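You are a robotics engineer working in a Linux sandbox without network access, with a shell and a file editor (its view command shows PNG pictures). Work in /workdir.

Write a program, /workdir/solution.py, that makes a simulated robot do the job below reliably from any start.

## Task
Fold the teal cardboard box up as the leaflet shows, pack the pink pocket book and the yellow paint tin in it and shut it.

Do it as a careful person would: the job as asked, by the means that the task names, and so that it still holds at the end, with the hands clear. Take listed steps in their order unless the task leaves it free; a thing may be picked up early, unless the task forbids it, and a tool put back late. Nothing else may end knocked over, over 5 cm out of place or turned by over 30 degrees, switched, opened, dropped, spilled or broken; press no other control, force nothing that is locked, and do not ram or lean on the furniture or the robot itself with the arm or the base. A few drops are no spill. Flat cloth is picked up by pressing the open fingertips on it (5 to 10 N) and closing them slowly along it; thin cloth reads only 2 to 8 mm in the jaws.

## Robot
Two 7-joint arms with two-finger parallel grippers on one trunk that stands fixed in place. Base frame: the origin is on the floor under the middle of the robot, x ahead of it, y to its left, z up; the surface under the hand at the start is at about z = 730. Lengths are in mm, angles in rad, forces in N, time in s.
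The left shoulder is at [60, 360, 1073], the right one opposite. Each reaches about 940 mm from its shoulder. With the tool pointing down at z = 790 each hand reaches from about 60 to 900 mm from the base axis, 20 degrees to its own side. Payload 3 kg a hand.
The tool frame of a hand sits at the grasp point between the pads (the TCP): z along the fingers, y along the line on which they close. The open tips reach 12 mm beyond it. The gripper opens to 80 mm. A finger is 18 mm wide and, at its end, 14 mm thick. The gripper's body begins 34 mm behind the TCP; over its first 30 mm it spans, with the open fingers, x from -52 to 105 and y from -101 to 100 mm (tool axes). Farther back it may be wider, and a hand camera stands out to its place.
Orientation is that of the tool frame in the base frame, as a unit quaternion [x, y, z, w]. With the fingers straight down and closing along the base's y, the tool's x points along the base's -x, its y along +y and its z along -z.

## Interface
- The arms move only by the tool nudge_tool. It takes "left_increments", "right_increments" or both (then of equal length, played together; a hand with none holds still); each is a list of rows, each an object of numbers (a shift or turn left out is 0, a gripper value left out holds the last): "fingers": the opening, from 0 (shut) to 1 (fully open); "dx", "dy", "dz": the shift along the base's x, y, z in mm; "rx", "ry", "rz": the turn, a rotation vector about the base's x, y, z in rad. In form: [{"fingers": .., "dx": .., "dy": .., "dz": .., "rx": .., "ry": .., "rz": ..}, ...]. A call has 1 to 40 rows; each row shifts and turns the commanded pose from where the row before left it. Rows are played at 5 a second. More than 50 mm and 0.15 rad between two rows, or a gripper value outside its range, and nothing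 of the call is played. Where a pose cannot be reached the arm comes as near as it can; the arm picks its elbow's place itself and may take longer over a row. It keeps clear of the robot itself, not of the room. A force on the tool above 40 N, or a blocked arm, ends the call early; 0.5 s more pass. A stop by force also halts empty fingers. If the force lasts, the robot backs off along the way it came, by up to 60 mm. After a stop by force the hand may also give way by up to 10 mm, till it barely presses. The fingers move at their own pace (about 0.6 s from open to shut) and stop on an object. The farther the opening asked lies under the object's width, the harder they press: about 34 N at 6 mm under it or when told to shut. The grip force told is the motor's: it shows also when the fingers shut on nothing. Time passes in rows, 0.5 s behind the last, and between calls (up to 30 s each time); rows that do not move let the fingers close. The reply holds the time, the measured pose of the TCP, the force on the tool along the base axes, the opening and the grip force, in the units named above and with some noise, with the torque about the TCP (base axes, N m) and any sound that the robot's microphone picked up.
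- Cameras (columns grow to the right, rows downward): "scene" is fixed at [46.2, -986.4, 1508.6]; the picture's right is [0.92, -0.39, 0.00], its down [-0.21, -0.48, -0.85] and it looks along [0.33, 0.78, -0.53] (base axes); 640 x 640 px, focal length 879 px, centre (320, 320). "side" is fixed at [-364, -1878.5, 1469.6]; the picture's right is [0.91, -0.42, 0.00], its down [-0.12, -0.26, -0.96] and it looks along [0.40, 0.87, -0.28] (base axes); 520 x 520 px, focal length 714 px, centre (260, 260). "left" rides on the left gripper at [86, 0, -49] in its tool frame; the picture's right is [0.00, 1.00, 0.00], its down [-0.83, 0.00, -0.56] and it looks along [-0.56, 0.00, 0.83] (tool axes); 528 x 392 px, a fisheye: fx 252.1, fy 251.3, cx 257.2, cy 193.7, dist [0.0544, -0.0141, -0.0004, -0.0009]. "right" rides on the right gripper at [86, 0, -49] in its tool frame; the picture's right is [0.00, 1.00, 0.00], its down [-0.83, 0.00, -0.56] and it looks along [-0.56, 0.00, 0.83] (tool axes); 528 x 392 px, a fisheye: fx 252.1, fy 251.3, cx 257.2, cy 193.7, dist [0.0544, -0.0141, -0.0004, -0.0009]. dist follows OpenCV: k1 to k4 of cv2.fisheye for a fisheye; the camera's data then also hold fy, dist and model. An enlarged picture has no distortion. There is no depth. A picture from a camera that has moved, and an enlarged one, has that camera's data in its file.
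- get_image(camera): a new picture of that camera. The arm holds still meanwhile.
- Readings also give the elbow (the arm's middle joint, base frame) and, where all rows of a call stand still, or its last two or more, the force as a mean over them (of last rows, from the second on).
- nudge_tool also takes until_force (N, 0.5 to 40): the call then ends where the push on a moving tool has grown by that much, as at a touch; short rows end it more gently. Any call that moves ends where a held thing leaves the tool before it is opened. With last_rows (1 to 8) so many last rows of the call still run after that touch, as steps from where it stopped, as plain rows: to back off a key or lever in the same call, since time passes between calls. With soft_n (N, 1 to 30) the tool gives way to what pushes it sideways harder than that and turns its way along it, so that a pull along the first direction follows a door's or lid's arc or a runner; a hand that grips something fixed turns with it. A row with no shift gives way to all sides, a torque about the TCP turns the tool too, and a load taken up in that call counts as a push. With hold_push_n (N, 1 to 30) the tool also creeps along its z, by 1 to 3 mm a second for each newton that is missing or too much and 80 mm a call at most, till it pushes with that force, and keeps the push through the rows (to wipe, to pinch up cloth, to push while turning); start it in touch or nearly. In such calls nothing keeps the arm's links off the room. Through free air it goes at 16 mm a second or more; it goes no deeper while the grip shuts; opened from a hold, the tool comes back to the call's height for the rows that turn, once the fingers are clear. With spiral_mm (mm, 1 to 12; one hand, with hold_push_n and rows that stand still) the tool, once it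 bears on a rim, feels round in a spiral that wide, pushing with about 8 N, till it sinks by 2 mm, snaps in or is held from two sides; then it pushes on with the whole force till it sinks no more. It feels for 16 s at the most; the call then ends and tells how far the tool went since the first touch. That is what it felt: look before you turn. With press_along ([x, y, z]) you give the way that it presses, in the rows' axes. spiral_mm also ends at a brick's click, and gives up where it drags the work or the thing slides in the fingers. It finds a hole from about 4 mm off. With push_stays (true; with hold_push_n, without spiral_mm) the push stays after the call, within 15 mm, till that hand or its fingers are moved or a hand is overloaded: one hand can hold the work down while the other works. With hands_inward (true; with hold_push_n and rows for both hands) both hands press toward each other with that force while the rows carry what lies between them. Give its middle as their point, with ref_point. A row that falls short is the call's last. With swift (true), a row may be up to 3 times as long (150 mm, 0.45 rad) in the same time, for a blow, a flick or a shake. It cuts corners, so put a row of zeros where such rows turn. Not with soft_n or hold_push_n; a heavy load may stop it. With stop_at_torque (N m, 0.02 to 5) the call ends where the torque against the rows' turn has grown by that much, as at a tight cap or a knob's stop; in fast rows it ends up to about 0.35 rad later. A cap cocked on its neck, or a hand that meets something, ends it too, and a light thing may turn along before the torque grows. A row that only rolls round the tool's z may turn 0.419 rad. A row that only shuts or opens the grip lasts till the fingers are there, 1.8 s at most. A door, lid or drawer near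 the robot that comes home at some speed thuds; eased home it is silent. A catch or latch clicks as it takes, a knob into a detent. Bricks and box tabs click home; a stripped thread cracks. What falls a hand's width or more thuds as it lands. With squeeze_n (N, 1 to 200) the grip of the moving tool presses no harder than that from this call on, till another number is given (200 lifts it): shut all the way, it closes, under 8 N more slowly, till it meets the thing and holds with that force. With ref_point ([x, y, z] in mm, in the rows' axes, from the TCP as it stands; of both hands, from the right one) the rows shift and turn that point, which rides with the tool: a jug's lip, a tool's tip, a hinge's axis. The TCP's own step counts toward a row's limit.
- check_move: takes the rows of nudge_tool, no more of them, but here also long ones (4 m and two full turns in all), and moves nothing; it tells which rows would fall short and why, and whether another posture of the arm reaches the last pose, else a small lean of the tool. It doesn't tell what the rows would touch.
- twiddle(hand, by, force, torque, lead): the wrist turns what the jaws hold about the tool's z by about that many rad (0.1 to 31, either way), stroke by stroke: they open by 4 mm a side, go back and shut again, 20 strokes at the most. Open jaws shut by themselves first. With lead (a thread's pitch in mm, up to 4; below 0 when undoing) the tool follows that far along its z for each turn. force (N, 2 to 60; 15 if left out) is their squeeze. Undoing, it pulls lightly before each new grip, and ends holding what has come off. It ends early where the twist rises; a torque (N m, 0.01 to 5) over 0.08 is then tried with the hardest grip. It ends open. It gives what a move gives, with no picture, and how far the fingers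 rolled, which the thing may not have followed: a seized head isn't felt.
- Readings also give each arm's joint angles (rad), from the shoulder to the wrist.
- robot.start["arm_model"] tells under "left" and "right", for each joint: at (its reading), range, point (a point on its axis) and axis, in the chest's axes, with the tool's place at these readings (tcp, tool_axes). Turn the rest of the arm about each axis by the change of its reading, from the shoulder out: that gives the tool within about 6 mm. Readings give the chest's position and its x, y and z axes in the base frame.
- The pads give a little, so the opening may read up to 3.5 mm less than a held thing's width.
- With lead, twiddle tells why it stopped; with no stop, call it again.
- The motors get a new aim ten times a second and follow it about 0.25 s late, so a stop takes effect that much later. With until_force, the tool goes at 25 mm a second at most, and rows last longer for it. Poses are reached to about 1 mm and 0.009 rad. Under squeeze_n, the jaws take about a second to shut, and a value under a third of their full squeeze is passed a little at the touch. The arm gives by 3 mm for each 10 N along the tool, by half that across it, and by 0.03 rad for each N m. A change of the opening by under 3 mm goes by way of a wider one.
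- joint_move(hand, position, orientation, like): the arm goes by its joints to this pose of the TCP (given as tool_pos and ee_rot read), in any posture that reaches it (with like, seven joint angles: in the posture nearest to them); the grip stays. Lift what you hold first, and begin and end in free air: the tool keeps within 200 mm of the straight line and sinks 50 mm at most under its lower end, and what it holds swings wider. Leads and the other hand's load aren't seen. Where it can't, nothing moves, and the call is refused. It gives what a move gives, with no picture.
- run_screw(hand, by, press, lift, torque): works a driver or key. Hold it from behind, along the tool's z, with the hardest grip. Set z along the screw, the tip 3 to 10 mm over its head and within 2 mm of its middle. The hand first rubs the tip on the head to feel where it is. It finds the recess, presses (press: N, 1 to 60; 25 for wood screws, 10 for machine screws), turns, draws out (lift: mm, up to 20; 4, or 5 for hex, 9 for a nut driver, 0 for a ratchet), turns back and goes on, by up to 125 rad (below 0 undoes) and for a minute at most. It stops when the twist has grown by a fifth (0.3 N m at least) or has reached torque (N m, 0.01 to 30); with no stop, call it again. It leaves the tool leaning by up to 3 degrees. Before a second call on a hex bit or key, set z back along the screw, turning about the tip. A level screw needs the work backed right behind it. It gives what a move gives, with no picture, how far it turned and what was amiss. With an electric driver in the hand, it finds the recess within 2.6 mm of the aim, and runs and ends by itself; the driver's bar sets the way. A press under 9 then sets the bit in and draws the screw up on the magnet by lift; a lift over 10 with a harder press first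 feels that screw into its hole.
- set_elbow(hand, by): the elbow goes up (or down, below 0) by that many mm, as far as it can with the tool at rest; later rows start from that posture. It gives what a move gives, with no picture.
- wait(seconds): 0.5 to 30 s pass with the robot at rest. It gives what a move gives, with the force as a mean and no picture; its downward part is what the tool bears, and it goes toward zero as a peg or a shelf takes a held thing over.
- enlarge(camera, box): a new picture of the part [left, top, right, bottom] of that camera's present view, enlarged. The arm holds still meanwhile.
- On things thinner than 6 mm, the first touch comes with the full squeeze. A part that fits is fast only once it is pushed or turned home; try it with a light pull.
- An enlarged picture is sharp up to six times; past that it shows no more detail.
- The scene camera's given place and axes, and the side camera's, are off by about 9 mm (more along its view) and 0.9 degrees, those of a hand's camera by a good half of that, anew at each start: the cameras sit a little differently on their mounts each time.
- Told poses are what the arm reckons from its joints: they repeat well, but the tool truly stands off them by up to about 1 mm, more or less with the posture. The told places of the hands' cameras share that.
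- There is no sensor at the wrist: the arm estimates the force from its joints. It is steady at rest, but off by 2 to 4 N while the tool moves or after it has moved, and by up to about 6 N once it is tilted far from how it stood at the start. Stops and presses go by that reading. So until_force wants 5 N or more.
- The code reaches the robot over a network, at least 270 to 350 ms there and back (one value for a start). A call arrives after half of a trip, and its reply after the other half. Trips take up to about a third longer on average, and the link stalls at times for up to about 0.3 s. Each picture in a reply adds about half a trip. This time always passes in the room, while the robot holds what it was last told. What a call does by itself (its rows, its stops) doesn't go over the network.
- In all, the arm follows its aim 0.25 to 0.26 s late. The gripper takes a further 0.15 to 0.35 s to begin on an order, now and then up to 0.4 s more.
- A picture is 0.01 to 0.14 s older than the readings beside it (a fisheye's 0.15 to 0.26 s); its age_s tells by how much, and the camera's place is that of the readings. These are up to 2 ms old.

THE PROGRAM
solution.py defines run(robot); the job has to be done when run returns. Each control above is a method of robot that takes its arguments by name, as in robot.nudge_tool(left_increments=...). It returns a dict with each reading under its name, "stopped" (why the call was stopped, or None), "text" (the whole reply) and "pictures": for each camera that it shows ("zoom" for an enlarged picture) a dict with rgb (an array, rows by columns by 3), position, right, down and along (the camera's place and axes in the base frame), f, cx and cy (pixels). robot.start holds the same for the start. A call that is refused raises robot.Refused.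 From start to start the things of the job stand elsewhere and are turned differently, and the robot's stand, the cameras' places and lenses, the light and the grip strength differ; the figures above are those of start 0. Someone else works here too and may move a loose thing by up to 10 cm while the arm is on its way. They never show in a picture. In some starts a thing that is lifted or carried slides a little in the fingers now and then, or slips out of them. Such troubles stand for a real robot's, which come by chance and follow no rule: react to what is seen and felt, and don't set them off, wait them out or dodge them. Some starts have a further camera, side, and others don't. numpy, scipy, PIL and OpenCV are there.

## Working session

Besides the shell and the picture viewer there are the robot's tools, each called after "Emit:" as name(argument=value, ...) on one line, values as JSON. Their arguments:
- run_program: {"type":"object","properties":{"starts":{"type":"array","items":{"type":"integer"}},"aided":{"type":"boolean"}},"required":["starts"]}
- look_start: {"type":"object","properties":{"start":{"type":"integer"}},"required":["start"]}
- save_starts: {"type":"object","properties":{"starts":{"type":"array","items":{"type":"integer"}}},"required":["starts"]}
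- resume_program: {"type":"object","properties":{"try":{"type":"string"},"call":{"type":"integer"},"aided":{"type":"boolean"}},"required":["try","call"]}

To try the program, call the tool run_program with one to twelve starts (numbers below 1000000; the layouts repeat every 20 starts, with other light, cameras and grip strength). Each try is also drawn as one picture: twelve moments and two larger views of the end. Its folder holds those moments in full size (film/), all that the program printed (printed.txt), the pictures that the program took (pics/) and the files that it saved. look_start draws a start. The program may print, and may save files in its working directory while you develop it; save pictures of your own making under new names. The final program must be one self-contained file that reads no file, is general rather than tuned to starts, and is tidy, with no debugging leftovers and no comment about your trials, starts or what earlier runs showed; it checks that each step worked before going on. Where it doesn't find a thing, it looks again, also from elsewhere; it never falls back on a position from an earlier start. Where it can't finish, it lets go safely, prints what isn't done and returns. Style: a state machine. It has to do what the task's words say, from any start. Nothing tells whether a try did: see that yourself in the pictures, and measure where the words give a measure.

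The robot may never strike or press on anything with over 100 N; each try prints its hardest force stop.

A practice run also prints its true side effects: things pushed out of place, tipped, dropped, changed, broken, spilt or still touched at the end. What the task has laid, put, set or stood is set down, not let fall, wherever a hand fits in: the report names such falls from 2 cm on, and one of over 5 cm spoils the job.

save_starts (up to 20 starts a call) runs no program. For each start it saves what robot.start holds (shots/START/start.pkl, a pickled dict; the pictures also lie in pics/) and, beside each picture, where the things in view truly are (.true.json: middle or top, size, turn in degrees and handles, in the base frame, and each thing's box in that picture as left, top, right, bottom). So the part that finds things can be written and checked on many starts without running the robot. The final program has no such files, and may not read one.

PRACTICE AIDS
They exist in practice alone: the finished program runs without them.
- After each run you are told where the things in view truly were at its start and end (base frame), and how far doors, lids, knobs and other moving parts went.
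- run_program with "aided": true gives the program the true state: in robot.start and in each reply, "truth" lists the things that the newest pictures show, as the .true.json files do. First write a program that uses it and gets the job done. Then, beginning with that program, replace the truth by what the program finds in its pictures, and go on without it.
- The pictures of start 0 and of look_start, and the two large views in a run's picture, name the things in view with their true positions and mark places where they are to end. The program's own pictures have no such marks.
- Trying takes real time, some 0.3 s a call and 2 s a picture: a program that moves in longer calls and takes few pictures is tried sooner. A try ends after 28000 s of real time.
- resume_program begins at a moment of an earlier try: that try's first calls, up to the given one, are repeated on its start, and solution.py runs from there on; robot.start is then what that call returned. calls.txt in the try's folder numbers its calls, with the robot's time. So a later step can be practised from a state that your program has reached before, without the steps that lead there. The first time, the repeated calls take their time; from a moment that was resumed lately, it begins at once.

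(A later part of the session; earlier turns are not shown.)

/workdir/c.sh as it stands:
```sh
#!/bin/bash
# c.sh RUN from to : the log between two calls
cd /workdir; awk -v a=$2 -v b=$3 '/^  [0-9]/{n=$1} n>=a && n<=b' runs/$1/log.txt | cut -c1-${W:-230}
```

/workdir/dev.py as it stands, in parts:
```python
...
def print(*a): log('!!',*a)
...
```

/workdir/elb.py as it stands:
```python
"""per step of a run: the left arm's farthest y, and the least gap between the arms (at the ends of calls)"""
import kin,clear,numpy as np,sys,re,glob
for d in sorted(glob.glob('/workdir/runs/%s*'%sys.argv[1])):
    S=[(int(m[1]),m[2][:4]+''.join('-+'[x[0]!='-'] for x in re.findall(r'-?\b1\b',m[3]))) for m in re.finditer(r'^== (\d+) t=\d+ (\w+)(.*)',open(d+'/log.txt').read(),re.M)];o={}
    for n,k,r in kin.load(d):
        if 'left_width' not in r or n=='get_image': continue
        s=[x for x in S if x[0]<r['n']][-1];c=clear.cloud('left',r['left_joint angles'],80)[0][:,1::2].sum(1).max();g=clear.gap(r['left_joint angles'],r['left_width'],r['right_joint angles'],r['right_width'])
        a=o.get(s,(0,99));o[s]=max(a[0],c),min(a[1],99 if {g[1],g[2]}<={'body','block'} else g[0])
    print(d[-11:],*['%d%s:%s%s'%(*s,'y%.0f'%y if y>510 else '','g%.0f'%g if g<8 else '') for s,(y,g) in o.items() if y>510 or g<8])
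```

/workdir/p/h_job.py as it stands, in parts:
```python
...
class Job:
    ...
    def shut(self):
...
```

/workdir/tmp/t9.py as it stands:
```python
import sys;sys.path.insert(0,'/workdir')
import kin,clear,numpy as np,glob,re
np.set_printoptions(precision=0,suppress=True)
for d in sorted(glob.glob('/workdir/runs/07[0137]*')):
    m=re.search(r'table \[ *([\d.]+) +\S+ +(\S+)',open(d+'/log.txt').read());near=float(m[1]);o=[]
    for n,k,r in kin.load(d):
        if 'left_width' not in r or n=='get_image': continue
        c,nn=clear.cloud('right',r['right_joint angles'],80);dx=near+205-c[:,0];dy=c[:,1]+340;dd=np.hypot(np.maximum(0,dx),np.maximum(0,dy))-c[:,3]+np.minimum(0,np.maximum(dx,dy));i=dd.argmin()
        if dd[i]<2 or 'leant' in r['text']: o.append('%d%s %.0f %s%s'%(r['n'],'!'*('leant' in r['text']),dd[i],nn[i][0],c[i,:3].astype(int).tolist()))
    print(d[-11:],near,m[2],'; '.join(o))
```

Emit:
run_program(starts=[38,40,41,44,45,47,49,53], aided=true)

```text
start 38: the program ran to its end; ended at 775 s after 309 calls; force stops 0; side effects: none; picture: runs/082_start38/film.png
truly, at the start (base frame, mm): teal cardboard box middle [411.0, -1.0, 731.0], turned 20.0 degrees; pink pocket book middle [339.0, 469.0, 740.0], turned -156.0 degrees; teal cardboard box inside top [410.0, 0.0, 733.0], turned 20.0 degrees; yellow paint tin middle [547.0, 434.0, 739.0], turned 108.0 degrees; box leaflet middle [712.0, 35.0, 863.0], turned -82.0 degrees; teal cardboard box right side middle [511.0, 34.0, 731.0], turned to -0.0 degrees (shut 90.0, open 0.0); teal cardboard box right lid wing middle [434.0, 218.0, 731.0], turned to 0.0 degrees (shut 90.0, open 0.0); teal cardboard box lid flap middle [315.0, 269.0, 731.0], turned to 0.0 degrees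 (shut 90.0, open 0.0); teal cardboard box right front ear middle [545.0, -63.0, 731.0], turned to -0.0 degrees (shut 90.0, open 0.0); teal cardboard box right back ear middle [477.0, 128.0, 731.0], turned to 0.0 degrees (shut 90.0, open 0.0); teal cardboard box front wall middle [445.0, -96.0, 731.0], turned to -0.0 degrees (shut 90.0, open 0.0); teal cardboard box lid middle [345.0, 184.0, 731.0], turned to 0.0 degrees (shut 90.0, open 0.0); teal cardboard box wall top middle [454.0, -122.0, 731.0], turned to -0.0 degrees (shut 90.0, open 0.0); teal cardboard box back wall middle [377.0, 94.0, 731.0], turned to -0.0 degrees (shut 90.0, open 0.0); teal cardboard box inner wall middle [463.0, -148.0, 731.0], turned to 0.0 degrees (shut 90.0, open 0.0); teal cardboard box left side middle [311.0, -37.0, 731.0], turned to 0.0 degrees (shut 90.0, open 0.0)
truly, at the end (base frame, mm): teal cardboard box middle [374.0, -54.0, 731.0], turned 0.0 degrees; pink pocket book middle [375.0, -82.0, 743.0], turned -180.0 degrees; teal cardboard box inside top [374.0, -52.0, 733.0], turned 0.0 degrees; yellow paint tin middle [374.0, -9.0, 742.0], turned 180.0 degrees; teal cardboard box right front ear middle [427.0, -127.0, 756.0], turned to 89.6 degrees (shut 90.0, open 0.0); teal cardboard box wall top middle [374.0, -127.0, 780.0], turned to 87.8 degrees (shut 90.0, open 0.0); teal cardboard box right side middle [456.0, -54.0, 756.0], turned to 89.5 degrees (shut 90.0, open 0.0); teal cardboard box right lid wing middle [450.0, -50.0, 759.0], turned to 93.3 degrees (shut 90.0, open 0.0); teal cardboard box front wall middle [374.0, -131.0, 756.0], turned to 89.4 degrees (shut 90.0, open 0.0); teal cardboard box inner wall middle [374.0, -123.0, 756.0], turned to 91.4 degrees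 (shut 90.0, open 0.0); teal cardboard box lid flap middle [374.0, -119.0, 755.0], turned to 86.1 degrees (shut 90.0, open 0.0); teal cardboard box lid middle [374.0, -47.0, 777.0], turned to 93.7 degrees (shut 90.0, open 0.0); teal cardboard box right back ear middle [429.0, 20.0, 756.0], turned to 89.4 degrees (shut 90.0, open 0.0); teal cardboard box left front ear middle [322.0, -127.0, 756.0], turned to 89.6 degrees (shut 90.0, open 0.0); teal cardboard box back wall middle [374.0, 24.0, 756.0], turned to 88.1 degrees (shut 90.0, open 0.0); box leaflet middle [712.0, 35.0, 863.0], turned -82.0 degrees
truly, parts that move: teal cardboard box right side turns from 90 (shut) to 0 (open) degrees: -0 at the start, -0 to 145 on the way, 89.5 at the end; teal cardboard box right lid wing turns from 90 (shut) to 0 (open) degrees: 0 at the start, 0 to 158.2 on the way, 93.3 at the end; teal cardboard box lid flap turns from 90 (shut) to 0 (open) degrees: 0 at the start, 0 to 132.4 on the way, 86.1 at the end; teal cardboard box right front ear turns from 90 (shut) to 0 (open) degrees: -0 at the start, -19.7 to 91.2 on the way, 89.6 at the end; teal cardboard box right back ear turns from 90 (shut) to 0 (open) degrees: 0 at the start, -20.1 to 90.1 on the way, 89.4 at the end; teal cardboard box front wall turns from 90 (shut) to 0 (open) degrees: -0 at the start, -0 to 90.5 on the way, 89.4 at the end; teal cardboard box lid turns from 90 (shut) to 0 (open) degrees: 0 at the start, -1 to 93.7 on the way, 93.7 at the end; teal cardboard box wall top turns from 90 (shut) to 0 (open) degrees: -0 at the start, -0 to 97.8 on the way, 87.8 at the end

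start 40: the program ran to its end; ended at 810 s after 331 calls; force stops 1, the hardest at 52 N; side effects: none; picture: runs/082_start40/film.png
truly, at the start (base frame, mm): teal cardboard box middle [433.0, -8.0, 731.0], turned -170.0 degrees; pink pocket book middle [385.0, 450.0, 740.0], turned -47.0 degrees; teal cardboard box inside top [433.0, -9.0, 733.0], turned -170.0 degrees; yellow paint tin middle [508.0, 322.0, 739.0], turned 170.0 degrees; teal cardboard box left side middle [537.0, 11.0, 731.0], turned to -0.0 degrees (shut 90.0, open 0.0); teal cardboard box back wall middle [451.0, -107.0, 731.0], turned to -0.0 degrees (shut 90.0, open 0.0); teal cardboard box left back ear middle [554.0, -88.0, 731.0], turned to 0.0 degrees (shut 90.0, open 0.0); teal cardboard box front wall middle [416.0, 92.0, 731.0], turned to -0.0 degrees (shut 90.0, open 0.0); teal cardboard box left front ear middle [519.0, 112.0, 731.0], turned to -0.0 degrees (shut 90.0, open 0.0); box leaflet middle [696.0, 101.0, 863.0], turned -89.0 degrees; teal cardboard box wall top middle [411.0, 119.0, 731.0], turned to -0.0 degrees (shut 90.0, open 0.0); teal cardboard box right side middle [329.0, -26.0, 731.0], turned to 0.0 degrees (shut 90.0, open 0.0); teal cardboard box inner wall middle [406.0, 145.0, 731.0], turned to 0.0 degrees (shut 90.0, open 0.0); teal cardboard box right back ear middle [347.0, -125.0, 731.0], turned to 0.0 degrees (shut 90.0, open 0.0); teal cardboard box right front ear middle [311.0, 75.0, 731.0], turned to -0.0 degrees (shut 90.0, open 0.0); teal cardboard box lid middle [467.0, -201.0, 731.0], turned to 0.0 degrees (shut 90.0, open 0.0)
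truly, at the end (base frame, mm): teal cardboard box middle [378.0, 52.0, 731.0], turned 180.0 degrees; pink pocket book middle [380.0, 83.0, 743.0], turned 0.0 degrees; teal cardboard box inside top [378.0, 50.0, 733.0], turned 180.0 degrees; yellow paint tin middle [380.0, 10.0, 742.0], turned 180.0 degrees; teal cardboard box left front ear middle [431.0, 125.0, 756.0], turned to 89.6 degrees (shut 90.0, open 0.0); teal cardboard box wall top middle [378.0, 125.0, 780.0], turned to 87.2 degrees (shut 90.0, open 0.0); teal cardboard box left side middle [459.0, 51.0, 756.0], turned to 89.5 degrees (shut 90.0, open 0.0); teal cardboard box left lid wing middle [452.0, 47.0, 759.0], turned to 98.6 degrees (shut 90.0, open 0.0); teal cardboard box front wall middle [378.0, 128.0, 756.0], turned to 89.4 degrees (shut 90.0, open 0.0); teal cardboard box inner wall middle [378.0, 121.0, 756.0], turned to 91.9 degrees (shut 90.0, open 0.0); teal cardboard box lid flap middle [378.0, 117.0, 755.0], turned to 86.1 degrees (shut 90.0, open 0.0); teal cardboard box lid middle [378.0, 45.0, 777.0], turned to 93.7 degrees (shut 90.0, open 0.0); teal cardboard box left back ear middle [432.0, -22.0, 756.0], turned to 89.4 degrees (shut 90.0, open 0.0); box leaflet middle [696.0, 101.0, 863.0], turned -89.0 degrees; teal cardboard box right front ear middle [326.0, 125.0, 756.0], turned to 89.6 degrees (shut 90.0, open 0.0); teal cardboard box back wall middle [377.0, -26.0, 756.0], turned to 88.1 degrees (shut 90.0, open 0.0)
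truly, parts that move: teal cardboard box left side turns from 90 (shut) to 0 (open) degrees: -0 at the start, -0 to 144.3 on the way, 89.5 at the end; teal cardboard box back wall turns from 90 (shut) to 0 (open) degrees: -0 at the start, -0.6 to 90.5 on the way, 88.1 at the end; teal cardboard box left back ear turns from 90 (shut) to 0 (open) degrees: 0 at the start, -18.2 to 90.1 on the way, 89.4 at the end; teal cardboard box front wall turns from 90 (shut) to 0 (open) degrees: -0 at the start, -0.1 to 90.6 on the way, 89.4 at the end; teal cardboard box left front ear turns from 90 (shut) to 0 (open) degrees: -0 at the start, -17.8 to 92.2 on the way, 89.6 at the end; teal cardboard box wall top turns from 90 (shut) to 0 (open) degrees: -0 at the start, -0 to 98.3 on the way, 87.2 at the end; teal cardboard box right side turns from 90 (shut) to 0 (open) degrees: 0 at the start, 0 to 142.3 on the way, 89.5 at the end; teal cardboard box inner wall turns from 90 (shut) to 0 (open) degrees: 0 at the start, -1.2 to 105.9 on the way, 91.9 at the end

start 41: the program ran to its end; ended at 794 s after 318 calls; force stops 0; side effects: none; picture: runs/082_start41/film.png
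truly, at the start (base frame, mm): teal cardboard box middle [443.0, -54.0, 731.0], turned 10.0 degrees; pink pocket book middle [557.0, 314.0, 740.0], turned -97.0 degrees; teal cardboard box inside top [443.0, -53.0, 733.0], turned 10.0 degrees; yellow paint tin middle [429.0, 437.0, 739.0], turned -117.0 degrees; teal cardboard box right front ear middle [565.0, -137.0, 731.0], turned to -0.0 degrees (shut 90.0, open 0.0); teal cardboard box right side middle [547.0, -36.0, 731.0], turned to -0.0 degrees (shut 90.0, open 0.0); teal cardboard box front wall middle [461.0, -154.0, 731.0], turned to -0.0 degrees (shut 90.0, open 0.0); teal cardboard box wall top middle [466.0, -181.0, 731.0], turned to -0.0 degrees (shut 90.0, open 0.0); teal cardboard box inner wall middle [470.0, -207.0, 731.0], turned to 0.0 degrees (shut 90.0, open 0.0); teal cardboard box right back ear middle [529.0, 63.0, 731.0], turned to 0.0 degrees (shut 90.0, open 0.0); teal cardboard box back wall middle [425.0, 45.0, 731.0], turned to -0.0 degrees (shut 90.0, open 0.0); teal cardboard box left front ear middle [357.0, -174.0, 731.0], turned to -0.0 degrees (shut 90.0, open 0.0); teal cardboard box left side middle [339.0, -73.0, 731.0], turned to -0.0 degrees (shut 90.0, open 0.0); teal cardboard box left back ear middle [322.0, 26.0, 731.0], turned to 0.0 degrees (shut 90.0, open 0.0); teal cardboard box right lid wing middle [502.0, 158.0, 731.0], turned to 0.0 degrees (shut 90.0, open 0.0); teal cardboard box lid middle [409.0, 139.0, 731.0], turned to 0.0 degrees (shut 90.0, open 0.0)
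truly, at the end (base frame, mm): teal cardboard box middle [461.0, -56.0, 731.0], turned 0.0 degrees; pink pocket book middle [464.0, -83.0, 743.0], turned -179.0 degrees; teal cardboard box inside top [461.0, -54.0, 733.0], turned 0.0 degrees; yellow paint tin middle [461.0, -8.0, 742.0], turned -179.0 degrees; teal cardboard box wall top middle [462.0, -129.0, 780.0], turned to 86.3 degrees (shut 90.0, open 0.0); teal cardboard box right front ear middle [514.0, -129.0, 756.0], turned to 89.6 degrees (shut 90.0, open 0.0); teal cardboard box front wall middle [462.0, -133.0, 756.0], turned to 89.4 degrees (shut 90.0, open 0.0); teal cardboard box inner wall middle [462.0, -125.0, 756.0], turned to 92.8 degrees (shut 90.0, open 0.0); teal cardboard box lid flap middle [462.0, -121.0, 756.0], turned to 86.0 degrees (shut 90.0, open 0.0); teal cardboard box lid middle [461.0, -49.0, 777.0], turned to 93.8 degrees (shut 90.0, open 0.0); teal cardboard box left front ear middle [409.0, -129.0, 756.0], turned to 89.6 degrees (shut 90.0, open 0.0); teal cardboard box right lid wing middle [537.0, -51.0, 759.0], turned to 93.1 degrees (shut 90.0, open 0.0); teal cardboard box right side middle [543.0, -55.0, 756.0], turned to 89.5 degrees (shut 90.0, open 0.0); teal cardboard box back wall middle [461.0, 22.0, 756.0], turned to 88.0 degrees (shut 90.0, open 0.0); teal cardboard box right back ear middle [516.0, 18.0, 756.0], turned to 89.4 degrees (shut 90.0, open 0.0); teal cardboard box left lid wing middle [385.0, -52.0, 759.0], turned to 91.3 degrees (shut 90.0, open 0.0)
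truly, parts that move: teal cardboard box right front ear turns from 90 (shut) to 0 (open) degrees: -0 at the start, -18.7 to 92.4 on the way, 89.6 at the end; teal cardboard box right side turns from 90 (shut) to 0 (open) degrees: -0 at the start, -0 to 144.6 on the way, 89.5 at the end; teal cardboard box front wall turns from 90 (shut) to 0 (open) degrees: -0 at the start, -0 to 90.6 on the way, 89.4 at the end; teal cardboard box wall top turns from 90 (shut) to 0 (open) degrees: -0 at the start, -0 to 98.4 on the way, 86.3 at the end; teal cardboard box inner wall turns from 90 (shut) to 0 (open) degrees: 0 at the start, -0.4 to 106.4 on the way, 92.8 at the end; teal cardboard box right back ear turns from 90 (shut) to 0 (open) degrees: 0 at the start, -19.1 to 90.1 on the way, 89.4 at the end; teal cardboard box back wall turns from 90 (shut) to 0 (open) degrees: -0 at the start, -0.5 to 90.5 on the way, 88 at the end; teal cardboard box left front ear turns from 90 (shut) to 0 (open) degrees: -0 at the start, -13.3 to 92.5 on the way, 89.6 at the end

start 44: the program ran to its end; ended at 798 s after 328 calls; force stops 0; side effects: none; picture: runs/082_start44/film.png
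truly, at the start (base frame, mm): teal cardboard box middle [544.0, -14.0, 731.0], turned 39.0 degrees; pink pocket book middle [524.0, 367.0, 740.0], turned -94.0 degrees; teal cardboard box inside top [543.0, -12.0, 733.0], turned 39.0 degrees; yellow paint tin middle [712.0, 424.0, 739.0], turned 138.0 degrees; teal cardboard box right lid wing middle [491.0, 201.0, 731.0], turned to 0.0 degrees (shut 90.0, open 0.0); teal cardboard box lid flap middle [361.0, 208.0, 731.0], turned to 0.0 degrees (shut 90.0, open 0.0); teal cardboard box left front ear middle [527.0, -160.0, 731.0], turned to -0.0 degrees (shut 90.0, open 0.0); teal cardboard box front wall middle [608.0, -91.0, 731.0], turned to -0.0 degrees (shut 90.0, open 0.0); brown sample album middle [729.0, -412.0, 1096.0], turned -90.0 degrees; teal cardboard box left side middle [462.0, -81.0, 731.0], turned to 0.0 degrees (shut 90.0, open 0.0); teal cardboard box wall top middle [625.0, -113.0, 731.0], turned to -0.0 degrees (shut 90.0, open 0.0); teal cardboard box lid middle [419.0, 138.0, 731.0], turned to -0.0 degrees (shut 90.0, open 0.0); teal cardboard box inner wall middle [642.0, -133.0, 731.0], turned to 0.0 degrees (shut 90.0, open 0.0); teal cardboard box right back ear middle [561.0, 131.0, 731.0], turned to 0.0 degrees (shut 90.0, open 0.0); black sample album middle [727.0, -453.0, 1083.0], turned -90.0 degrees; teal cardboard box left back ear middle [399.0, -3.0, 731.0], turned to 0.0 degrees (shut 90.0, open 0.0)
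truly, at the end (base frame, mm): teal cardboard box middle [487.0, -55.0, 731.0], turned 0.0 degrees; pink pocket book middle [489.0, -83.0, 743.0], turned 180.0 degrees; teal cardboard box inside top [487.0, -53.0, 733.0], turned 0.0 degrees; yellow paint tin middle [491.0, -8.0, 742.0], turned 180.0 degrees; teal cardboard box wall top middle [486.0, -129.0, 780.0], turned to 85.2 degrees (shut 90.0, open 0.0); teal cardboard box front wall middle [486.0, -132.0, 756.0], turned to 89.4 degrees (shut 90.0, open 0.0); teal cardboard box inner wall middle [486.0, -125.0, 756.0], turned to 93.9 degrees (shut 90.0, open 0.0); teal cardboard box lid flap middle [486.0, -121.0, 753.0], turned to 87.5 degrees (shut 90.0, open 0.0); teal cardboard box right front ear middle [538.0, -129.0, 756.0], turned to 89.6 degrees (shut 90.0, open 0.0); teal cardboard box lid middle [487.0, -50.0, 776.0], turned to 92.7 degrees (shut 90.0, open 0.0); teal cardboard box left front ear middle [433.0, -128.0, 756.0], turned to 89.6 degrees (shut 90.0, open 0.0); teal cardboard box right lid wing middle [562.0, -53.0, 758.0], turned to 93.3 degrees (shut 90.0, open 0.0); teal cardboard box right side middle [568.0, -56.0, 756.0], turned to 89.5 degrees (shut 90.0, open 0.0); teal cardboard box left lid wing middle [410.0, -52.0, 758.0], turned to 91.8 degrees (shut 90.0, open 0.0); teal cardboard box back wall middle [487.0, 21.0, 756.0], turned to 90.0 degrees (shut 90.0, open 0.0); teal cardboard box left side middle [405.0, -55.0, 756.0], turned to 89.5 degrees (shut 90.0, open 0.0)
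truly, parts that move: teal cardboard box right lid wing turns from 90 (shut) to 0 (open) degrees: 0 at the start, 0 to 158.2 on the way, 93.3 at the end; teal cardboard box lid flap turns from 90 (shut) to 0 (open) degrees: 0 at the start, 0 to 131.9 on the way, 87.5 at the end; teal cardboard box left front ear turns from 90 (shut) to 0 (open) degrees: -0 at the start, -16 to 91.1 on the way, 89.6 at the end; teal cardboard box front wall turns from 90 (shut) to 0 (open) degrees: -0 at the start, -0 to 90.5 on the way, 89.4 at the end; teal cardboard box left side turns from 90 (shut) to 0 (open) degrees: 0 at the start, 0 to 143.5 on the way, 89.5 at the end; teal cardboard box wall top turns from 90 (shut) to 0 (open) degrees: -0 at the start, -0 to 98.2 on the way, 85.2 at the end; teal cardboard box lid turns from 90 (shut) to 0 (open) degrees: -0 at the start, -1 to 92.7 on the way, 92.7 at the end; teal cardboard box inner wall turns from 90 (shut) to 0 (open) degrees: 0 at the start, 0 to 113.1 on the way, 93.9 at the end

start 45: the program ran to its end; ended at 800 s after 321 calls; force stops 0; side effects: none; picture: runs/082_start45/film.png
truly, at the start (base frame, mm): teal cardboard box middle [523.0, -18.0, 731.0], turned 24.0 degrees; pink pocket book middle [474.0, 348.0, 740.0], turned -152.0 degrees; teal cardboard box inside top [522.0, -16.0, 733.0], turned 24.0 degrees; yellow paint tin middle [503.0, 467.0, 739.0], turned -58.0 degrees; teal cardboard box front wall middle [564.0, -110.0, 731.0], turned to -0.0 degrees (shut 90.0, open 0.0); teal cardboard box wall top middle [575.0, -135.0, 731.0], turned to -0.0 degrees (shut 90.0, open 0.0); teal cardboard box inner wall middle [585.0, -160.0, 731.0], turned to 0.0 degrees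 (shut 90.0, open 0.0); teal cardboard box right front ear middle [661.0, -69.0, 731.0], turned to -0.0 degrees (shut 90.0, open 0.0); teal cardboard box left front ear middle [468.0, -154.0, 731.0], turned to -0.0 degrees (shut 90.0, open 0.0); teal cardboard box right side middle [620.0, 25.0, 731.0], turned to -0.0 degrees (shut 90.0, open 0.0); teal cardboard box lid flap middle [408.0, 245.0, 731.0], turned to 0.0 degrees (shut 90.0, open 0.0); teal cardboard box left side middle [426.0, -60.0, 731.0], turned to -0.0 degrees (shut 90.0, open 0.0); brown sample album middle [679.0, -412.0, 1096.0], turned -90.0 degrees; teal cardboard box lid middle [444.0, 162.0, 731.0], turned to 0.0 degrees (shut 90.0, open 0.0); teal cardboard box back wall middle [483.0, 75.0, 731.0], turned to -0.0 degrees (shut 90.0, open 0.0); teal cardboard box right lid wing middle [530.0, 203.0, 731.0], turned to 0.0 degrees (shut 90.0, open 0.0)
truly, at the end (base frame, mm): teal cardboard box middle [458.0, -59.0, 731.0], turned -1.0 degrees; pink pocket book middle [458.0, -88.0, 743.0], turned 179.0 degrees; teal cardboard box inside top [458.0, -57.0, 733.0], turned -1.0 degrees; yellow paint tin middle [459.0, -15.0, 742.0], turned 0.0 degrees; teal cardboard box wall top middle [458.0, -132.0, 780.0], turned to 86.3 degrees (shut 90.0, open 0.0); teal cardboard box right front ear middle [510.0, -132.0, 756.0], turned to 89.6 degrees (shut 90.0, open 0.0); teal cardboard box front wall middle [458.0, -135.0, 756.0], turned to 89.4 degrees (shut 90.0, open 0.0); teal cardboard box lid flap middle [458.0, -124.0, 757.0], turned to 86.0 degrees (shut 90.0, open 0.0); teal cardboard box inner wall middle [458.0, -128.0, 756.0], turned to 92.9 degrees (shut 90.0, open 0.0); teal cardboard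 box lid middle [459.0, -51.0, 778.0], turned to 93.7 degrees (shut 90.0, open 0.0); teal cardboard box left front ear middle [405.0, -131.0, 756.0], turned to 89.6 degrees (shut 90.0, open 0.0); teal cardboard box right lid wing middle [534.0, -55.0, 760.0], turned to 94.6 degrees (shut 90.0, open 0.0); teal cardboard box right side middle [540.0, -59.0, 756.0], turned to 89.5 degrees (shut 90.0, open 0.0); teal cardboard box back wall middle [459.0, 19.0, 756.0], turned to 87.5 degrees (shut 90.0, open 0.0); teal cardboard box right back ear middle [514.0, 14.0, 756.0], turned to 89.4 degrees (shut 90.0, open 0.0); teal cardboard box left lid wing middle [382.0, -53.0, 760.0], turned to 91.7 degrees (shut 90.0, open 0.0)
truly, parts that move: teal cardboard box front wall turns from 90 (shut) to 0 (open) degrees: -0 at the start, -0 to 90.5 on the way, 89.4 at the end; teal cardboard box wall top turns from 90 (shut) to 0 (open) degrees: -0 at the start, -0 to 97.7 on the way, 86.3 at the end; teal cardboard box inner wall turns from 90 (shut) to 0 (open) degrees: 0 at the start, -1 to 108.9 on the way, 92.9 at the end; teal cardboard box right front ear turns from 90 (shut) to 0 (open) degrees: -0 at the start, -17.6 to 90.1 on the way, 89.6 at the end; teal cardboard box left front ear turns from 90 (shut) to 0 (open) degrees: -0 at the start, -13.6 to 90 on the way, 89.6 at the end; teal cardboard box right side turns from 90 (shut) to 0 (open) degrees: -0 at the start, -0 to 144.2 on the way, 89.5 at the end; teal cardboard box lid flap turns from 90 (shut) to 0 (open) degrees: 0 at the start, 0 to 132.7 on the way, 86 at the end; teal cardboard box left side turns from 90 (shut) to 0 (open) degrees: -0 at the start, -0 to 142.7 on the way, 89.5 at the end

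start 47: the program ran to its end; ended at 744 s after 289 calls; force stops 1, the hardest at 44 N; side effects: none; picture: runs/082_start47/film.png
truly, at the start (base frame, mm): teal cardboard box middle [417.0, -25.0, 731.0], turned -1.0 degrees; pink pocket book middle [344.0, 416.0, 740.0], turned -120.0 degrees; teal cardboard box inside top [417.0, -23.0, 733.0], turned -1.0 degrees; yellow paint tin middle [488.0, 416.0, 739.0], turned 17.0 degrees; teal cardboard box lid flap middle [422.0, 262.0, 731.0], turned to 0.0 degrees (shut 90.0, open 0.0); teal cardboard box front wall middle [416.0, -126.0, 731.0], turned to -0.0 degrees (shut 90.0, open 0.0); teal cardboard box right lid wing middle [516.0, 173.0, 731.0], turned to 0.0 degrees (shut 90.0, open 0.0); teal cardboard box lid middle [420.0, 171.0, 731.0], turned to 0.0 degrees (shut 90.0, open 0.0); teal cardboard box left side middle [312.0, -23.0, 731.0], turned to -0.0 degrees (shut 90.0, open 0.0); teal cardboard box wall top middle [415.0, -153.0, 731.0], turned to -0.0 degrees (shut 90.0, open 0.0); teal cardboard box right side middle [523.0, -27.0, 731.0], turned to -0.0 degrees (shut 90.0, open 0.0); teal cardboard box left front ear middle [310.0, -126.0, 731.0], turned to -0.0 degrees (shut 90.0, open 0.0); teal cardboard box back wall middle [419.0, 76.0, 731.0], turned to -0.0 degrees (shut 90.0, open 0.0); teal cardboard box inner wall middle [415.0, -180.0, 731.0], turned to 0.0 degrees (shut 90.0, open 0.0); teal cardboard box right front ear middle [521.0, -129.0, 731.0], turned to -0.0 degrees (shut 90.0, open 0.0); teal cardboard box left back ear middle [313.0, 77.0, 731.0], turned to 0.0 degrees (shut 90.0, open 0.0)
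truly, at the end (base frame, mm): teal cardboard box middle [411.0, -53.0, 731.0], turned 0.0 degrees; pink pocket book middle [411.0, -82.0, 743.0], turned -179.0 degrees; teal cardboard box inside top [411.0, -51.0, 733.0], turned 0.0 degrees; yellow paint tin middle [412.0, -8.0, 742.0], turned 1.0 degrees; teal cardboard box wall top middle [411.0, -126.0, 780.0], turned to 85.9 degrees (shut 90.0, open 0.0); teal cardboard box right front ear middle [464.0, -126.0, 756.0], turned to 89.6 degrees (shut 90.0, open 0.0); teal cardboard box front wall middle [411.0, -130.0, 756.0], turned to 89.4 degrees (shut 90.0, open 0.0); teal cardboard box inner wall middle [411.0, -122.0, 756.0], turned to 93.2 degrees (shut 90.0, open 0.0); teal cardboard box lid flap middle [411.0, -118.0, 757.0], turned to 86.0 degrees (shut 90.0, open 0.0); teal cardboard box right lid wing middle [486.0, -48.0, 760.0], turned to 94.9 degrees (shut 90.0, open 0.0); teal cardboard box lid middle [411.0, -46.0, 778.0], turned to 93.7 degrees (shut 90.0, open 0.0); teal cardboard box right side middle [493.0, -52.0, 756.0], turned to 89.5 degrees (shut 90.0, open 0.0); teal cardboard box right back ear middle [465.0, 21.0, 756.0], turned to 89.4 degrees (shut 90.0, open 0.0); teal cardboard box left front ear middle [359.0, -126.0, 756.0], turned to 89.6 degrees (shut 90.0, open 0.0); teal cardboard box back wall middle [411.0, 25.0, 756.0], turned to 87.5 degrees (shut 90.0, open 0.0); teal cardboard box left lid wing middle [334.0, -49.0, 760.0], turned to 91.3 degrees (shut 90.0, open 0.0)
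truly, parts that move: teal cardboard box lid flap turns from 90 (shut) to 0 (open) degrees: 0 at the start, 0 to 132.5 on the way, 86 at the end; teal cardboard box front wall turns from 90 (shut) to 0 (open) degrees: -0 at the start, -0 to 90.5 on the way, 89.4 at the end; teal cardboard box right lid wing turns from 90 (shut) to 0 (open) degrees: 0 at the start, 0 to 160.6 on the way, 94.9 at the end; teal cardboard box lid turns from 90 (shut) to 0 (open) degrees: 0 at the start, -1 to 93.7 on the way, 93.7 at the end; teal cardboard box left side turns from 90 (shut) to 0 (open) degrees: -0 at the start, -0 to 142 on the way, 89.5 at the end; teal cardboard box wall top turns from 90 (shut) to 0 (open) degrees: -0 at the start, -0 to 97.5 on the way, 85.9 at the end; teal cardboard box right side turns from 90 (shut) to 0 (open) degrees: -0 at the start, -0 to 144.5 on the way, 89.5 at the end; teal cardboard box left front ear turns from 90 (shut) to 0 (open) degrees: -0 at the start, -12.1 to 90.3 on the way, 89.6 at the end

start 49: the program ran to its end; ended at 755 s after 311 calls; force stops 0; side effects: none; picture: runs/082_start49/film.png
truly, at the start (base frame, mm): teal cardboard box middle [587.0, 21.0, 731.0], turned 134.0 degrees; pink pocket book middle [443.0, 374.0, 740.0], turned -128.0 degrees; teal cardboard box inside top [586.0, 20.0, 733.0], turned 134.0 degrees; yellow paint tin middle [608.0, 332.0, 739.0], turned 35.0 degrees; teal cardboard box back wall middle [514.0, -49.0, 731.0], turned to -0.0 degrees (shut 90.0, open 0.0); teal cardboard box lid middle [446.0, -115.0, 731.0], turned to 0.0 degrees (shut 90.0, open 0.0); teal cardboard box left back ear middle [588.0, -125.0, 731.0], turned to 0.0 degrees (shut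 90.0, open 0.0); teal cardboard box left lid wing middle [509.0, -186.0, 731.0], turned to 0.0 degrees (shut 90.0, open 0.0); teal cardboard box right back ear middle [442.0, 28.0, 731.0], turned to 0.0 degrees (shut 90.0, open 0.0); teal cardboard box right lid wing middle [377.0, -48.0, 731.0], turned to 0.0 degrees (shut 90.0, open 0.0); teal cardboard box left side middle [660.0, -55.0, 731.0], turned to -0.0 degrees (shut 90.0, open 0.0); teal cardboard box right side middle [514.0, 97.0, 731.0], turned to 0.0 degrees (shut 90.0, open 0.0); teal cardboard box lid flap middle [380.0, -178.0, 731.0], turned to 0.0 degrees (shut 90.0, open 0.0); teal cardboard box front wall middle [660.0, 91.0, 731.0], turned to -0.0 degrees (shut 90.0, open 0.0); teal cardboard box left front ear middle [734.0, 16.0, 731.0], turned to -0.0 degrees (shut 90.0, open 0.0); teal cardboard box wall top middle [680.0, 110.0, 731.0], turned to -0.0 degrees (shut 90.0, open 0.0)
truly, at the end (base frame, mm): teal cardboard box middle [496.0, 55.0, 731.0], turned 179.0 degrees; pink pocket book middle [497.0, 84.0, 743.0], turned 179.0 degrees; teal cardboard box inside top [496.0, 54.0, 733.0], turned 179.0 degrees; yellow paint tin middle [496.0, 10.0, 742.0], turned 0.0 degrees; teal cardboard box wall top middle [497.0, 129.0, 780.0], turned to 86.9 degrees (shut 90.0, open 0.0); teal cardboard box front wall middle [497.0, 132.0, 756.0], turned to 89.4 degrees (shut 90.0, open 0.0); teal cardboard box inner wall middle [497.0, 125.0, 756.0], turned to 92.2 degrees (shut 90.0, open 0.0); teal cardboard box lid flap middle [497.0, 121.0, 757.0], turned to 85.8 degrees (shut 90.0, open 0.0); teal cardboard box lid middle [496.0, 48.0, 778.0], turned to 93.9 degrees (shut 90.0, open 0.0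); teal cardboard box right front ear middle [444.0, 129.0, 756.0], turned to 89.6 degrees (shut 90.0, open 0.0); teal cardboard box left front ear middle [549.0, 128.0, 756.0], turned to 89.6 degrees (shut 90.0, open 0.0); teal cardboard box right lid wing middle [419.0, 52.0, 759.0], turned to 91.4 degrees (shut 90.0, open 0.0); teal cardboard box left lid wing middle [572.0, 50.0, 759.0], turned to 91.9 degrees (shut 90.0, open 0.0); teal cardboard box right side middle [414.0, 56.0, 756.0], turned to 89.5 degrees (shut 90.0, open 0.0); teal cardboard box left side middle [578.0, 54.0, 756.0], turned to 89.5 degrees (shut 90.0, open 0.0); teal cardboard box back wall middle [495.0, -22.0, 756.0], turned to 87.5 degrees (shut 90.0, open 0.0)
truly, parts that move: teal cardboard box back wall turns from 90 (shut) to 0 (open) degrees: -0 at the start, -0.7 to 90.5 on the way, 87.5 at the end; teal cardboard box lid turns from 90 (shut) to 0 (open) degrees: 0 at the start, -1 to 93.9 on the way, 93.9 at the end; teal cardboard box left back ear turns from 90 (shut) to 0 (open) degrees: 0 at the start, -17.4 to 90.3 on the way, 89.4 at the end; teal cardboard box left lid wing turns from 90 (shut) to 0 (open) degrees: 0 at the start, 0 to 155.9 on the way, 91.9 at the end; teal cardboard box right back ear turns from 90 (shut) to 0 (open) degrees: 0 at the start, -17.4 to 90.3 on the way, 89.4 at the end; teal cardboard box right lid wing turns from 90 (shut) to 0 (open) degrees: 0 at the start, 0 to 158.5 on the way, 91.4 at the end; teal cardboard box left side turns from 90 (shut) to 0 (open) degrees: -0 at the start, -0 to 143.9 on the way, 89.5 at the end; teal cardboard box right side turns from 90 (shut) to 0 (open) degrees: 0 at the start, 0 to 143.9 on the way,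 89.5 at the end

start 53: the program ran to its end; ended at 774 s after 314 calls; force stops 0; side effects: none; picture: runs/082_start53/film.png
truly, at the start (base frame, mm): teal cardboard box middle [618.0, -23.0, 731.0], turned 44.0 degrees; pink pocket book middle [724.0, 362.0, 740.0], turned -19.0 degrees; teal cardboard box inside top [617.0, -22.0, 733.0], turned 44.0 degrees; yellow paint tin middle [605.0, 468.0, 739.0], turned 167.0 degrees; teal cardboard box left side middle [542.0, -97.0, 731.0], turned to 0.0 degrees (shut 90.0, open 0.0); teal cardboard box left back ear middle [472.0, -25.0, 731.0], turned to 0.0 degrees (shut 90.0, open 0.0); teal cardboard box left front ear middle [614.0, -170.0, 731.0], turned to -0.0 degrees (shut 90.0, open 0.0); teal cardboard box back wall middle [547.0, 49.0, 731.0], turned to -0.0 degrees (shut 90.0, open 0.0); teal cardboard box front wall middle [688.0, -95.0, 731.0], turned to -0.0 degrees (shut 90.0, open 0.0); teal cardboard box wall top middle [707.0, -114.0, 731.0], turned to -0.0 degrees (shut 90.0, open 0.0); teal cardboard box left lid wing middle [410.0, 53.0, 731.0], turned to 0.0 degrees (shut 90.0, open 0.0); teal cardboard box inner wall middle [726.0, -134.0, 731.0], turned to -0.0 degrees (shut 90.0, open 0.0); teal cardboard box right side middle [693.0, 51.0, 731.0], turned to -0.0 degrees (shut 90.0, open 0.0); teal cardboard box lid middle [480.0, 118.0, 731.0], turned to -0.0 degrees (shut 90.0, open 0.0); teal cardboard box right back ear middle [623.0, 123.0, 731.0], turned to 0.0 degrees (shut 90.0, open 0.0); teal cardboard box right front ear middle [765.0, -22.0, 731.0], turned to -0.0 degrees (shut 90.0, open 0.0)
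truly, at the end (base frame, mm): teal cardboard box middle [582.0, -59.0, 731.0], turned 0.0 degrees; pink pocket book middle [586.0, -87.0, 743.0], turned 0.0 degrees; teal cardboard box inside top [582.0, -57.0, 733.0], turned 0.0 degrees; yellow paint tin middle [585.0, -12.0, 742.0], turned -179.0 degrees; teal cardboard box wall top middle [583.0, -133.0, 780.0], turned to 85.2 degrees (shut 90.0, open 0.0); teal cardboard box front wall middle [583.0, -136.0, 756.0], turned to 89.4 degrees (shut 90.0, open 0.0); teal cardboard box inner wall middle [583.0, -129.0, 756.0], turned to 93.9 degrees (shut 90.0, open 0.0); teal cardboard box lid flap middle [583.0, -124.0, 757.0], turned to 85.9 degrees (shut 90.0, open 0.0); teal cardboard box lid middle [582.0, -52.0, 778.0], turned to 93.8 degrees (shut 90.0, open 0.0); teal cardboard box right front ear middle [635.0, -132.0, 756.0], turned to 89.6 degrees (shut 90.0, open 0.0); teal cardboard box left front ear middle [530.0, -133.0, 756.0], turned to 89.6 degrees (shut 90.0, open 0.0); teal cardboard box right lid wing middle [659.0, -54.0, 760.0], turned to 92.6 degrees (shut 90.0, open 0.0); teal cardboard box left lid wing middle [506.0, -55.0, 760.0], turned to 91.4 degrees (shut 90.0, open 0.0); teal cardboard box right side middle [664.0, -59.0, 756.0], turned to 89.5 degrees (shut 90.0, open 0.0); teal cardboard box left side middle [501.0, -59.0, 756.0], turned to 89.5 degrees (shut 90.0, open 0.0); teal cardboard box back wall middle [582.0, 19.0, 756.0], turned to 87.5 degrees (shut 90.0, open 0.0)
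truly, parts that move: teal cardboard box left side turns from 90 (shut) to 0 (open) degrees: 0 at the start, 0 to 141.7 on the way, 89.5 at the end; teal cardboard box left back ear turns from 90 (shut) to 0 (open) degrees: 0 at the start, -11.7 to 90.1 on the way, 89.4 at the end; teal cardboard box left front ear turns from 90 (shut) to 0 (open) degrees: -0 at the start, -11.4 to 90.2 on the way, 89.6 at the end; teal cardboard box back wall turns from 90 (shut) to 0 (open) degrees: -0 at the start, -0.2 to 90.5 on the way, 87.5 at the end; teal cardboard box front wall turns from 90 (shut) to 0 (open) degrees: -0 at the start, -0 to 90.5 on the way, 89.4 at the end; teal cardboard box wall top turns from 90 (shut) to 0 (open) degrees: -0 at the start, -0 to 98.3 on the way, 85.2 at the end; teal cardboard box left lid wing turns from 90 (shut) to 0 (open) degrees: 0 at the start, 0 to 154.9 on the way, 91.4 at the end; teal cardboard box inner wall turns from 90 (shut) to 0 (open) degrees: -0 at the start, -0 to 108.8 on the way, 93.9 at the end
```

```bash
cd /workdir && cat > b.sh <<'E'
#!/bin/bash
# b.sh RUN : only what is unusual
cd /workdir; ./s.sh $1 | python3 -c "
import sys,re
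for l in sys.stdin:
    head,rest=l.split(':',1);o=[];seen=set()
    for t in re.split(r' (?=\d+[A-Z]{3})',rest.strip()):
        n=re.match(r'\d+([^>({ ]*)',t)[1];t=t.replace('{left}','',0 if 'ROLL' not in t else 9).replace('{touch}','',1).replace('{cc}','').replace(' !! The box is folded, packed and shut.',' OK')
        big=[e for e in re.findall(r'\(([+-][\d.]+)\)',t) if abs(float(e))>9]
        if '{' in t or '!!' in t or big or 'halt' in t or 'Error' in t or 'SHUT' in n or (n in seen and not re.match('SIDE|FIND',n)): o.append(t)
        seen.add(n)
    print(head[5:],*o)"
E
chmod +x b.sh; ./b.sh 082; python3 elb.py 082; sed -i "s#07\[0137\]\*'#%s*'%sys.argv[1]#" tmp/t9.py; python3 tmp/t9.py 08
```

```text
082_start38 309 774.2 287SHUT>ba82(-5.8),li98,fl78(-7.7),eNb85(-4.8),wN98(+6.5),eFb83(-6.0),x372(-2.5),y-57(-3.2) OK
082_start40 331 810.1 23PLACE- 195WING+{204 left hand out of reach, approached as far as the arm can: row 25 (row 25: the arm would meet the other arm; short by 4.0 mm and 0}{52N} !! Could not fold a wing of the lid up: stopped in row 2 (right hand): the force on the tool passed its limit at 52 N (the readings are from after the>77,x369,ya-185 220WING+>98 292CARRYtin 308SHUT>ba84,li98(+4.0),fl79(-7.3),eNb84(-4.9),wN98(+6.2),eFb85(-4.7),y55(+3.5) OK
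082_start41 318 793.9 27SLIDEbook 116EAR++>eFb102(+16.9) 126EAR-+>86,eFb102(+16.9) 138EAR-->86,eFb102(+16.9) 296SHUT>ba84(-4.1),li97,fl77(-8.7),eNb85(-4.5),x458(-3.2),y-60(-3.9) OK
082_start44 328 797.4 39PLACE->x485,ya2 306SHUT>ba84(-5.6),li93,fl77(-10.1),y-58(-3.0) OK
082_start45 321 799.2 39PLACE->x456 299SHUT>ba82(-5.7),li95,fl81(-5.2),eFb84(-5.4),y-63(-4.3) OK
082_start47 289 744.1 159WING-{170 left hand out of reach, approached as far as the arm can: row 25 (row 25: the arm would meet the other arm; short by 3.0 mm and 0}{44N}>94,x405 267SHUT>ba81(-6.1),li101(+7.0),fl79(-7.2),wN96(+4.4),eFb83(-6.8),y-57(-4.0) OK
082_start49 311 754.8 25PLACE->x498,ya176 288SHUT>ba89,li92,fl79(-6.9),eNb85(-4.1),wN95(+4.0),eFb85(-4.5) OK
082_start53 314 773.9 24PLACE->x581,ya2 178WING- !! Could not fold a wing of the lid up: the finger slid off its edge 191WING->92,x569 292SHUT>ba89,li93,fl77(-8.9),eNb85(-4.2),eFb85(-4.0),x586(+3.3) OK
082_start38 171WING-:g-4 184INSP:g0 241SLID:y521 271CARR:y519
082_start40 195WING+:g-2 308SHUT:y511
082_start41 209WING+:g6
082_start44 290CARR:y513
082_start45 195WING-:g7 276SLID:y521
082_start47 159WING-:g-3 174INSP:g2 251CARR:y518
082_start49 209WING+:g4 288SHUT:y520
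082_start53 269SLID:y520 276CARR:y511Traceback (most recent call last):
  File "/workdir/tmp/t9.py", line 5, in <module>
    m=re.search(r'table \[ *([\d.]+) +\S+ +(\S+)',open(d+'/log.txt').read());near=float(m[1]);o=[]
                                                                                        ~^^^
TypeError: 'NoneType' object is not subscriptable
```

```bash
cd /workdir && W=330 ./c.sh 082_start40 194 232 | grep -v '^    fit' | cut -c1-300; echo; W=330 ./c.sh 082_start47 158 176 | grep -v '^    fit'| cut -c1-300; python3 tmp/t9.py 081;  python3 tmp/t9.py 082
```

```text
  196 f[137 188 77] e[-0.1 0.4 -0.1] F[-1 0 1] w7 b[-11 248 83] e[-0.8 -1.5 -0.6] F[0 0 1] w40 |
  199 b[-10 249 17] e[0.9 -3.6 11.8] F[3 -6 35] w40 |
  200 f[137 188 16] e[-0. 0.2 2.6] F[-1 -3 6] w7 b[-10 249 17] e[0.9 -3.6 11.8] F[3 -7 36] w40 |
  201 f[131 188 15] e[3.7 -0.2 1.4] F[6 -1 2] w6 b[-10 249 17] e[0.9 -3.5 11.8] F[3 -7 36] w40 |
  202 f[118 187 43] e[3.5 -0.6 1.4] F[7 -2 3] w6 b[-11 249 16] e[-0. -3.3 11.5] F[2 -6 37] w40 | x=380 ya=-180 wF=45
  203 f[136 188 30] e[0. 0.1 0.5] F[-1 1 1] w7 b[-11 249 16] e[-0. -3.2 11.5] F[3 -5 37] w40 | wF=20
  204 f[67 188 35] e[3.2 0.3 7.8] F[-2 1 5] w7 b[-11 249 16] e[-0.1 -3.1 11.5] F[2 -4 35] w40 | wF=144 ## left hand out of reach, approached as far as the arm can: row 25 (row 25: the arm would meet the other arm; short by 4.0 mm and 0.0 rad)
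  205 f[68 189 36] e[4.5 1.3 8.1] F[2 1 1] w6 b[-11 250 17] e[0.1 -1.8 12.1] F[2 -1 10] w40 | y=143 wF=142 ## stopped in row 2 (right hand): the force on the tool passed its limit at 52 N (the readings are from after the stop); the commanded pose is now the measured one
!! Could not fold a wing of the lid up: stopped in row 2 (right hand): the force on the tool passed its limit at 52 N (the readings are from after the stop); the commanded pose is now the measured one. Looking again.
== 205 t=487 INSPECT 
  206 f[371 -105 79] e[-0.6 0.8 -1. ] F[2 0 -2] w40 b[450 -44 79] e[-1.4 1.3 -1.1] F[-1 0 -1] w7 | x=368 y=149 ya=175 z=0 wF=77
  207 f[490 -59 169] e[0.5 0.7 -0.6] F[1 1 1] w80 b[488 150 168] e[-1.9 0.5 -1.8] F[-1 0 0] w80 |
   seen fr=89.5 to=88.0 in=91.0 sN=89.0 eNf=89.5 eNb=84.2 wN=97.8(+3.0) sF=89.0 eFf=89.5 eFb=84.0(-1.6) wF=77.0 x=368.6(+0.7) y=149.1 ya=-185.4 elb 358.0 -273.0
== 209 t=491 PLACE [0, 154]
  210 JM left [0. 0.1 0.4 2.5 -0.1 0.6 -1.1] dq 0.01 t495 |
  211 JM right [0.6 0.2 0. 2.3 -0. 0.6 -1. ] dq 0.00 t496 |
  212 f[-1 45 92] e[-0.9 -0. 0.1] F[-1 0 2] w5 b[0 239 92] e[-0. 0.3 -0.9] F[-1 0 0] w7 |
  215 f[0 45 15] e[-0.3 -0.1 3.8] F[-4 -3 12] w5 b[0 238 16] e[-0.2 -0. 3.7] F[-2 1 11] w7 |
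  216 f[17 39 15] e[-0.1 0.2 4. ] F[-6 0 12] w5 b[36 232 16] e[-0.8 0.7 4. ] F[-6 2 12] w7 | x=382 y=153 ya=180
== 216 t=507 INSPECT 
  217 f[383 -84 80] e[0.1 0.1 -0.1] F[0 1 0] w7 b[382 110 79] e[0.3 0.7 -0.7] F[-1 -1 -1] w5 |
  218 f[490 -61 170] e[-0.3 -0.8 0.4] F[1 0 -1] w80 b[490 151 170] e[-0.1 1. 0. ] F[-1 0 0] w80 |
   seen fr=89.5 to=88.0 in=91.0 sN=89.0 eNf=89.5 eNb=83.5 wN=96.8(+2.0) sF=89.0 eFf=89.5 eFb=84.4 wF=76.9 x=383.0 y=154.0 ya=-180.2 elb 325.0 -280.0
== 220 t=512 WING [1]
  221 JM left [-0.5 0.1 0.9 2.5 -0.2 0.6 -1. ] dq 0.04 t516 |
  222 JM right [0.8 0.2 -0.1 2.3 0.1 0.6 -1. ] dq 0.04 t517 |
  223 f[137 188 78] e[0.4 -0.4 0.7] F[-1 0 -1] w5 b[-10 250 84] e[-0.1 -0.1 -0. ] F[1 -1 0] w40 |
  226 b[-10 250 16] e[1.4 -2.3 11.7] F[-3 -2 30] w40 | z=1
  227 f[62 188 25] e[-0.5 -0.3 2. ] F[-1 0 5] w5 b[-10 250 16] e[1.5 -2.2 11.7] F[-3 -4 30] w40 | wF=166
  228 b[-10 250 16] e[1.6 -2.2 11.7] F[-2 -4 30] w40 |
  229 f[113 189 68] e[0. 0.6 -0.4] F[-1 0 1] w5 b[-10 250 17] e[1.6 -2.1 11.8] F[0 -7 30] w40 | wF=99
== 229 t=540 INSPECT 
  230 f[370 -99 80] e[-0.5 -0.7 0.2] F[-2 -2 -1] w40 b[496 -35 80] e[0.9 -0.7 -0.3] F[-1 -1 1] w5 | y=152
  231 f[490 -60 171] e[-0.3 -0.4 0.6] F[2 1 0] w80 b[490 149 170] e[0.1 -0.7 -0.4] F[-1 0 1] w80 |
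   seen fr=89.5 to=88.0 in=91.0 sN=89.0 eNf=89.5 eNb=84.5 wN=97.9(+3.1) sF=89.0 eFf=89.5 eFb=85.2 wF=98.0 x=382.4(+0.8) y=152.0 ya=-180.4 elb 348.0 -283.0
== 233 t=545 FLAP 

  160 JM left [0.4 0.2 0.2 2.3 -0. 0.6 -0.9] dq 0.03 t386 |
  161 JM right [-0.1 0.1 0.5 2.5 -0.1 0.6 -1.1] dq 0.01 t388 |
  162 f[55 145 84] e[-0.2 -0.5 0. ] F[-1 1 2] w20 b[-137 231 77] e[0.1 0.5 -0. ] F[0 0 -1] w6 |
  165 f[55 146 16] e[5.5 2.9 11.5] F[7 4 22] w20 |
  166 f[55 146 16] e[5. 2.6 11.5] F[5 2 23] w20 b[-137 231 16] e[-0.2 -0.1 2.3] F[-2 1 7] w6 |
  167 f[55 146 16] e[5. 2.6 11.5] F[6 2 23] w20 b[-131 231 16] e[-3.6 0.2 0.3] F[-12 3 6] w3 |
  168 f[55 146 16] e[5.5 2.4 11.5] F[6 1 22] w20 b[-118 232 42] e[-3.2 1.3 -0.2] F[-12 5 1] w4 | x=410 ya=0 wN=43
  169 f[55 146 16] e[5.5 2.4 11.5] F[6 1 23] w20 b[-136 230 29] e[-0. -1. -0.5] F[0 1 0] w6 | wN=19
  170 f[55 146 16] e[5.4 2.4 11.5] F[5 2 23] w20 b[-66 230 34] e[-2.7 -1.1 6.7] F[-3 -1 4] w6 | wN=146 ## left hand out of reach, approached as far as the arm can: row 25 (row 25: the arm would meet the other arm; short by 3.0 mm and 0.0 rad)
  171 f[55 145 17] e[5.3 2. 12.2] F[0 0 4] w20 b[-64 230 31] e[-0.7 -0.4 3.2] F[-1 1 2] w6 | x=408 wF=1 wN=154 ## stopped in row 4 (right hand): the force on the tool passed its limit at 44 N (the readings are from after the stop); the commanded pose is now the measured one
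  172 f[55 145 16] e[5.6 1.9 11.4] F[5 1 29] w21 b[-63 230 28] e[0.3 -0.4 0.9] F[1 0 4] w6 | wN=159
  173 f[55 145 16] e[5.5 2. 11.4] F[4 1 30] w21 |
  174 f[55 145 16] e[5.5 2. 11.4] F[4 2 29] w21 b[-115 231 67] e[-0.4 0.4 -1.6] F[-1 1 -1] w6 | wN=95
== 174 t=428 INSPECT 
  175 f[458 3 78] e[-0.5 0.4 -1.5] F[-1 1 2] w20 b[293 87 80] e[0.5 0. -1.2] F[-2 0 -1] w6 | x=404 y=-144
  176 f[489 -150 169] e[-1. 0. -1.1] F[0 1 2] w80 b[490 63 169] e[0. 0.7 -0.9] F[-1 1 -1] w80 |
   seen fr=89.5 to=88.0(+2.1) in=91.0(-2.2) sN=89.0 eNf=89.5 eNb=84.5 wN=94.5 sF=89.0 eFf=89.5 eFb=82.8 x=404.6(+1.0) y=-144.0 ya=-0.0 elb 103.0 -327.0
== 178 t=433 WING [1]
081_start22 336.0 -315. 
081_start23 240.0 -309. 
081_start26 189.0 -306. 317 -14 f[354, -330, 1266]; 318 -14 f[354, -330, 1266]; 319 -14 f[354, -330, 1266]; 320 -14 f[354, -331, 1266]; 321 -14 f[354, -331, 1266]; 322 -13 f[353, -331, 1167]
081_start34 189.0 -309. 361 -12 f[351, -333, 1254]; 362 -12 f[351, -333, 1254]; 363 -13 f[352, -329, 1243]; 364 -13 f[352, -329, 1243]; 365 -13 f[352, -329, 1243]; 366 -7 f[345, -338, 1165]
081_start35 336.0 -309. 
081_start38 240.0 -306. 
082_start38 240.0 -309. 
082_start40 240.0 -312. 
082_start41 288.0 -312. 
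082_start44 333.0 -312. 
082_start45 288.0 -312. 
082_start47 240.0 -309. 
082_start49 339.0 -309. 
082_start53 432.0 -312. 
```

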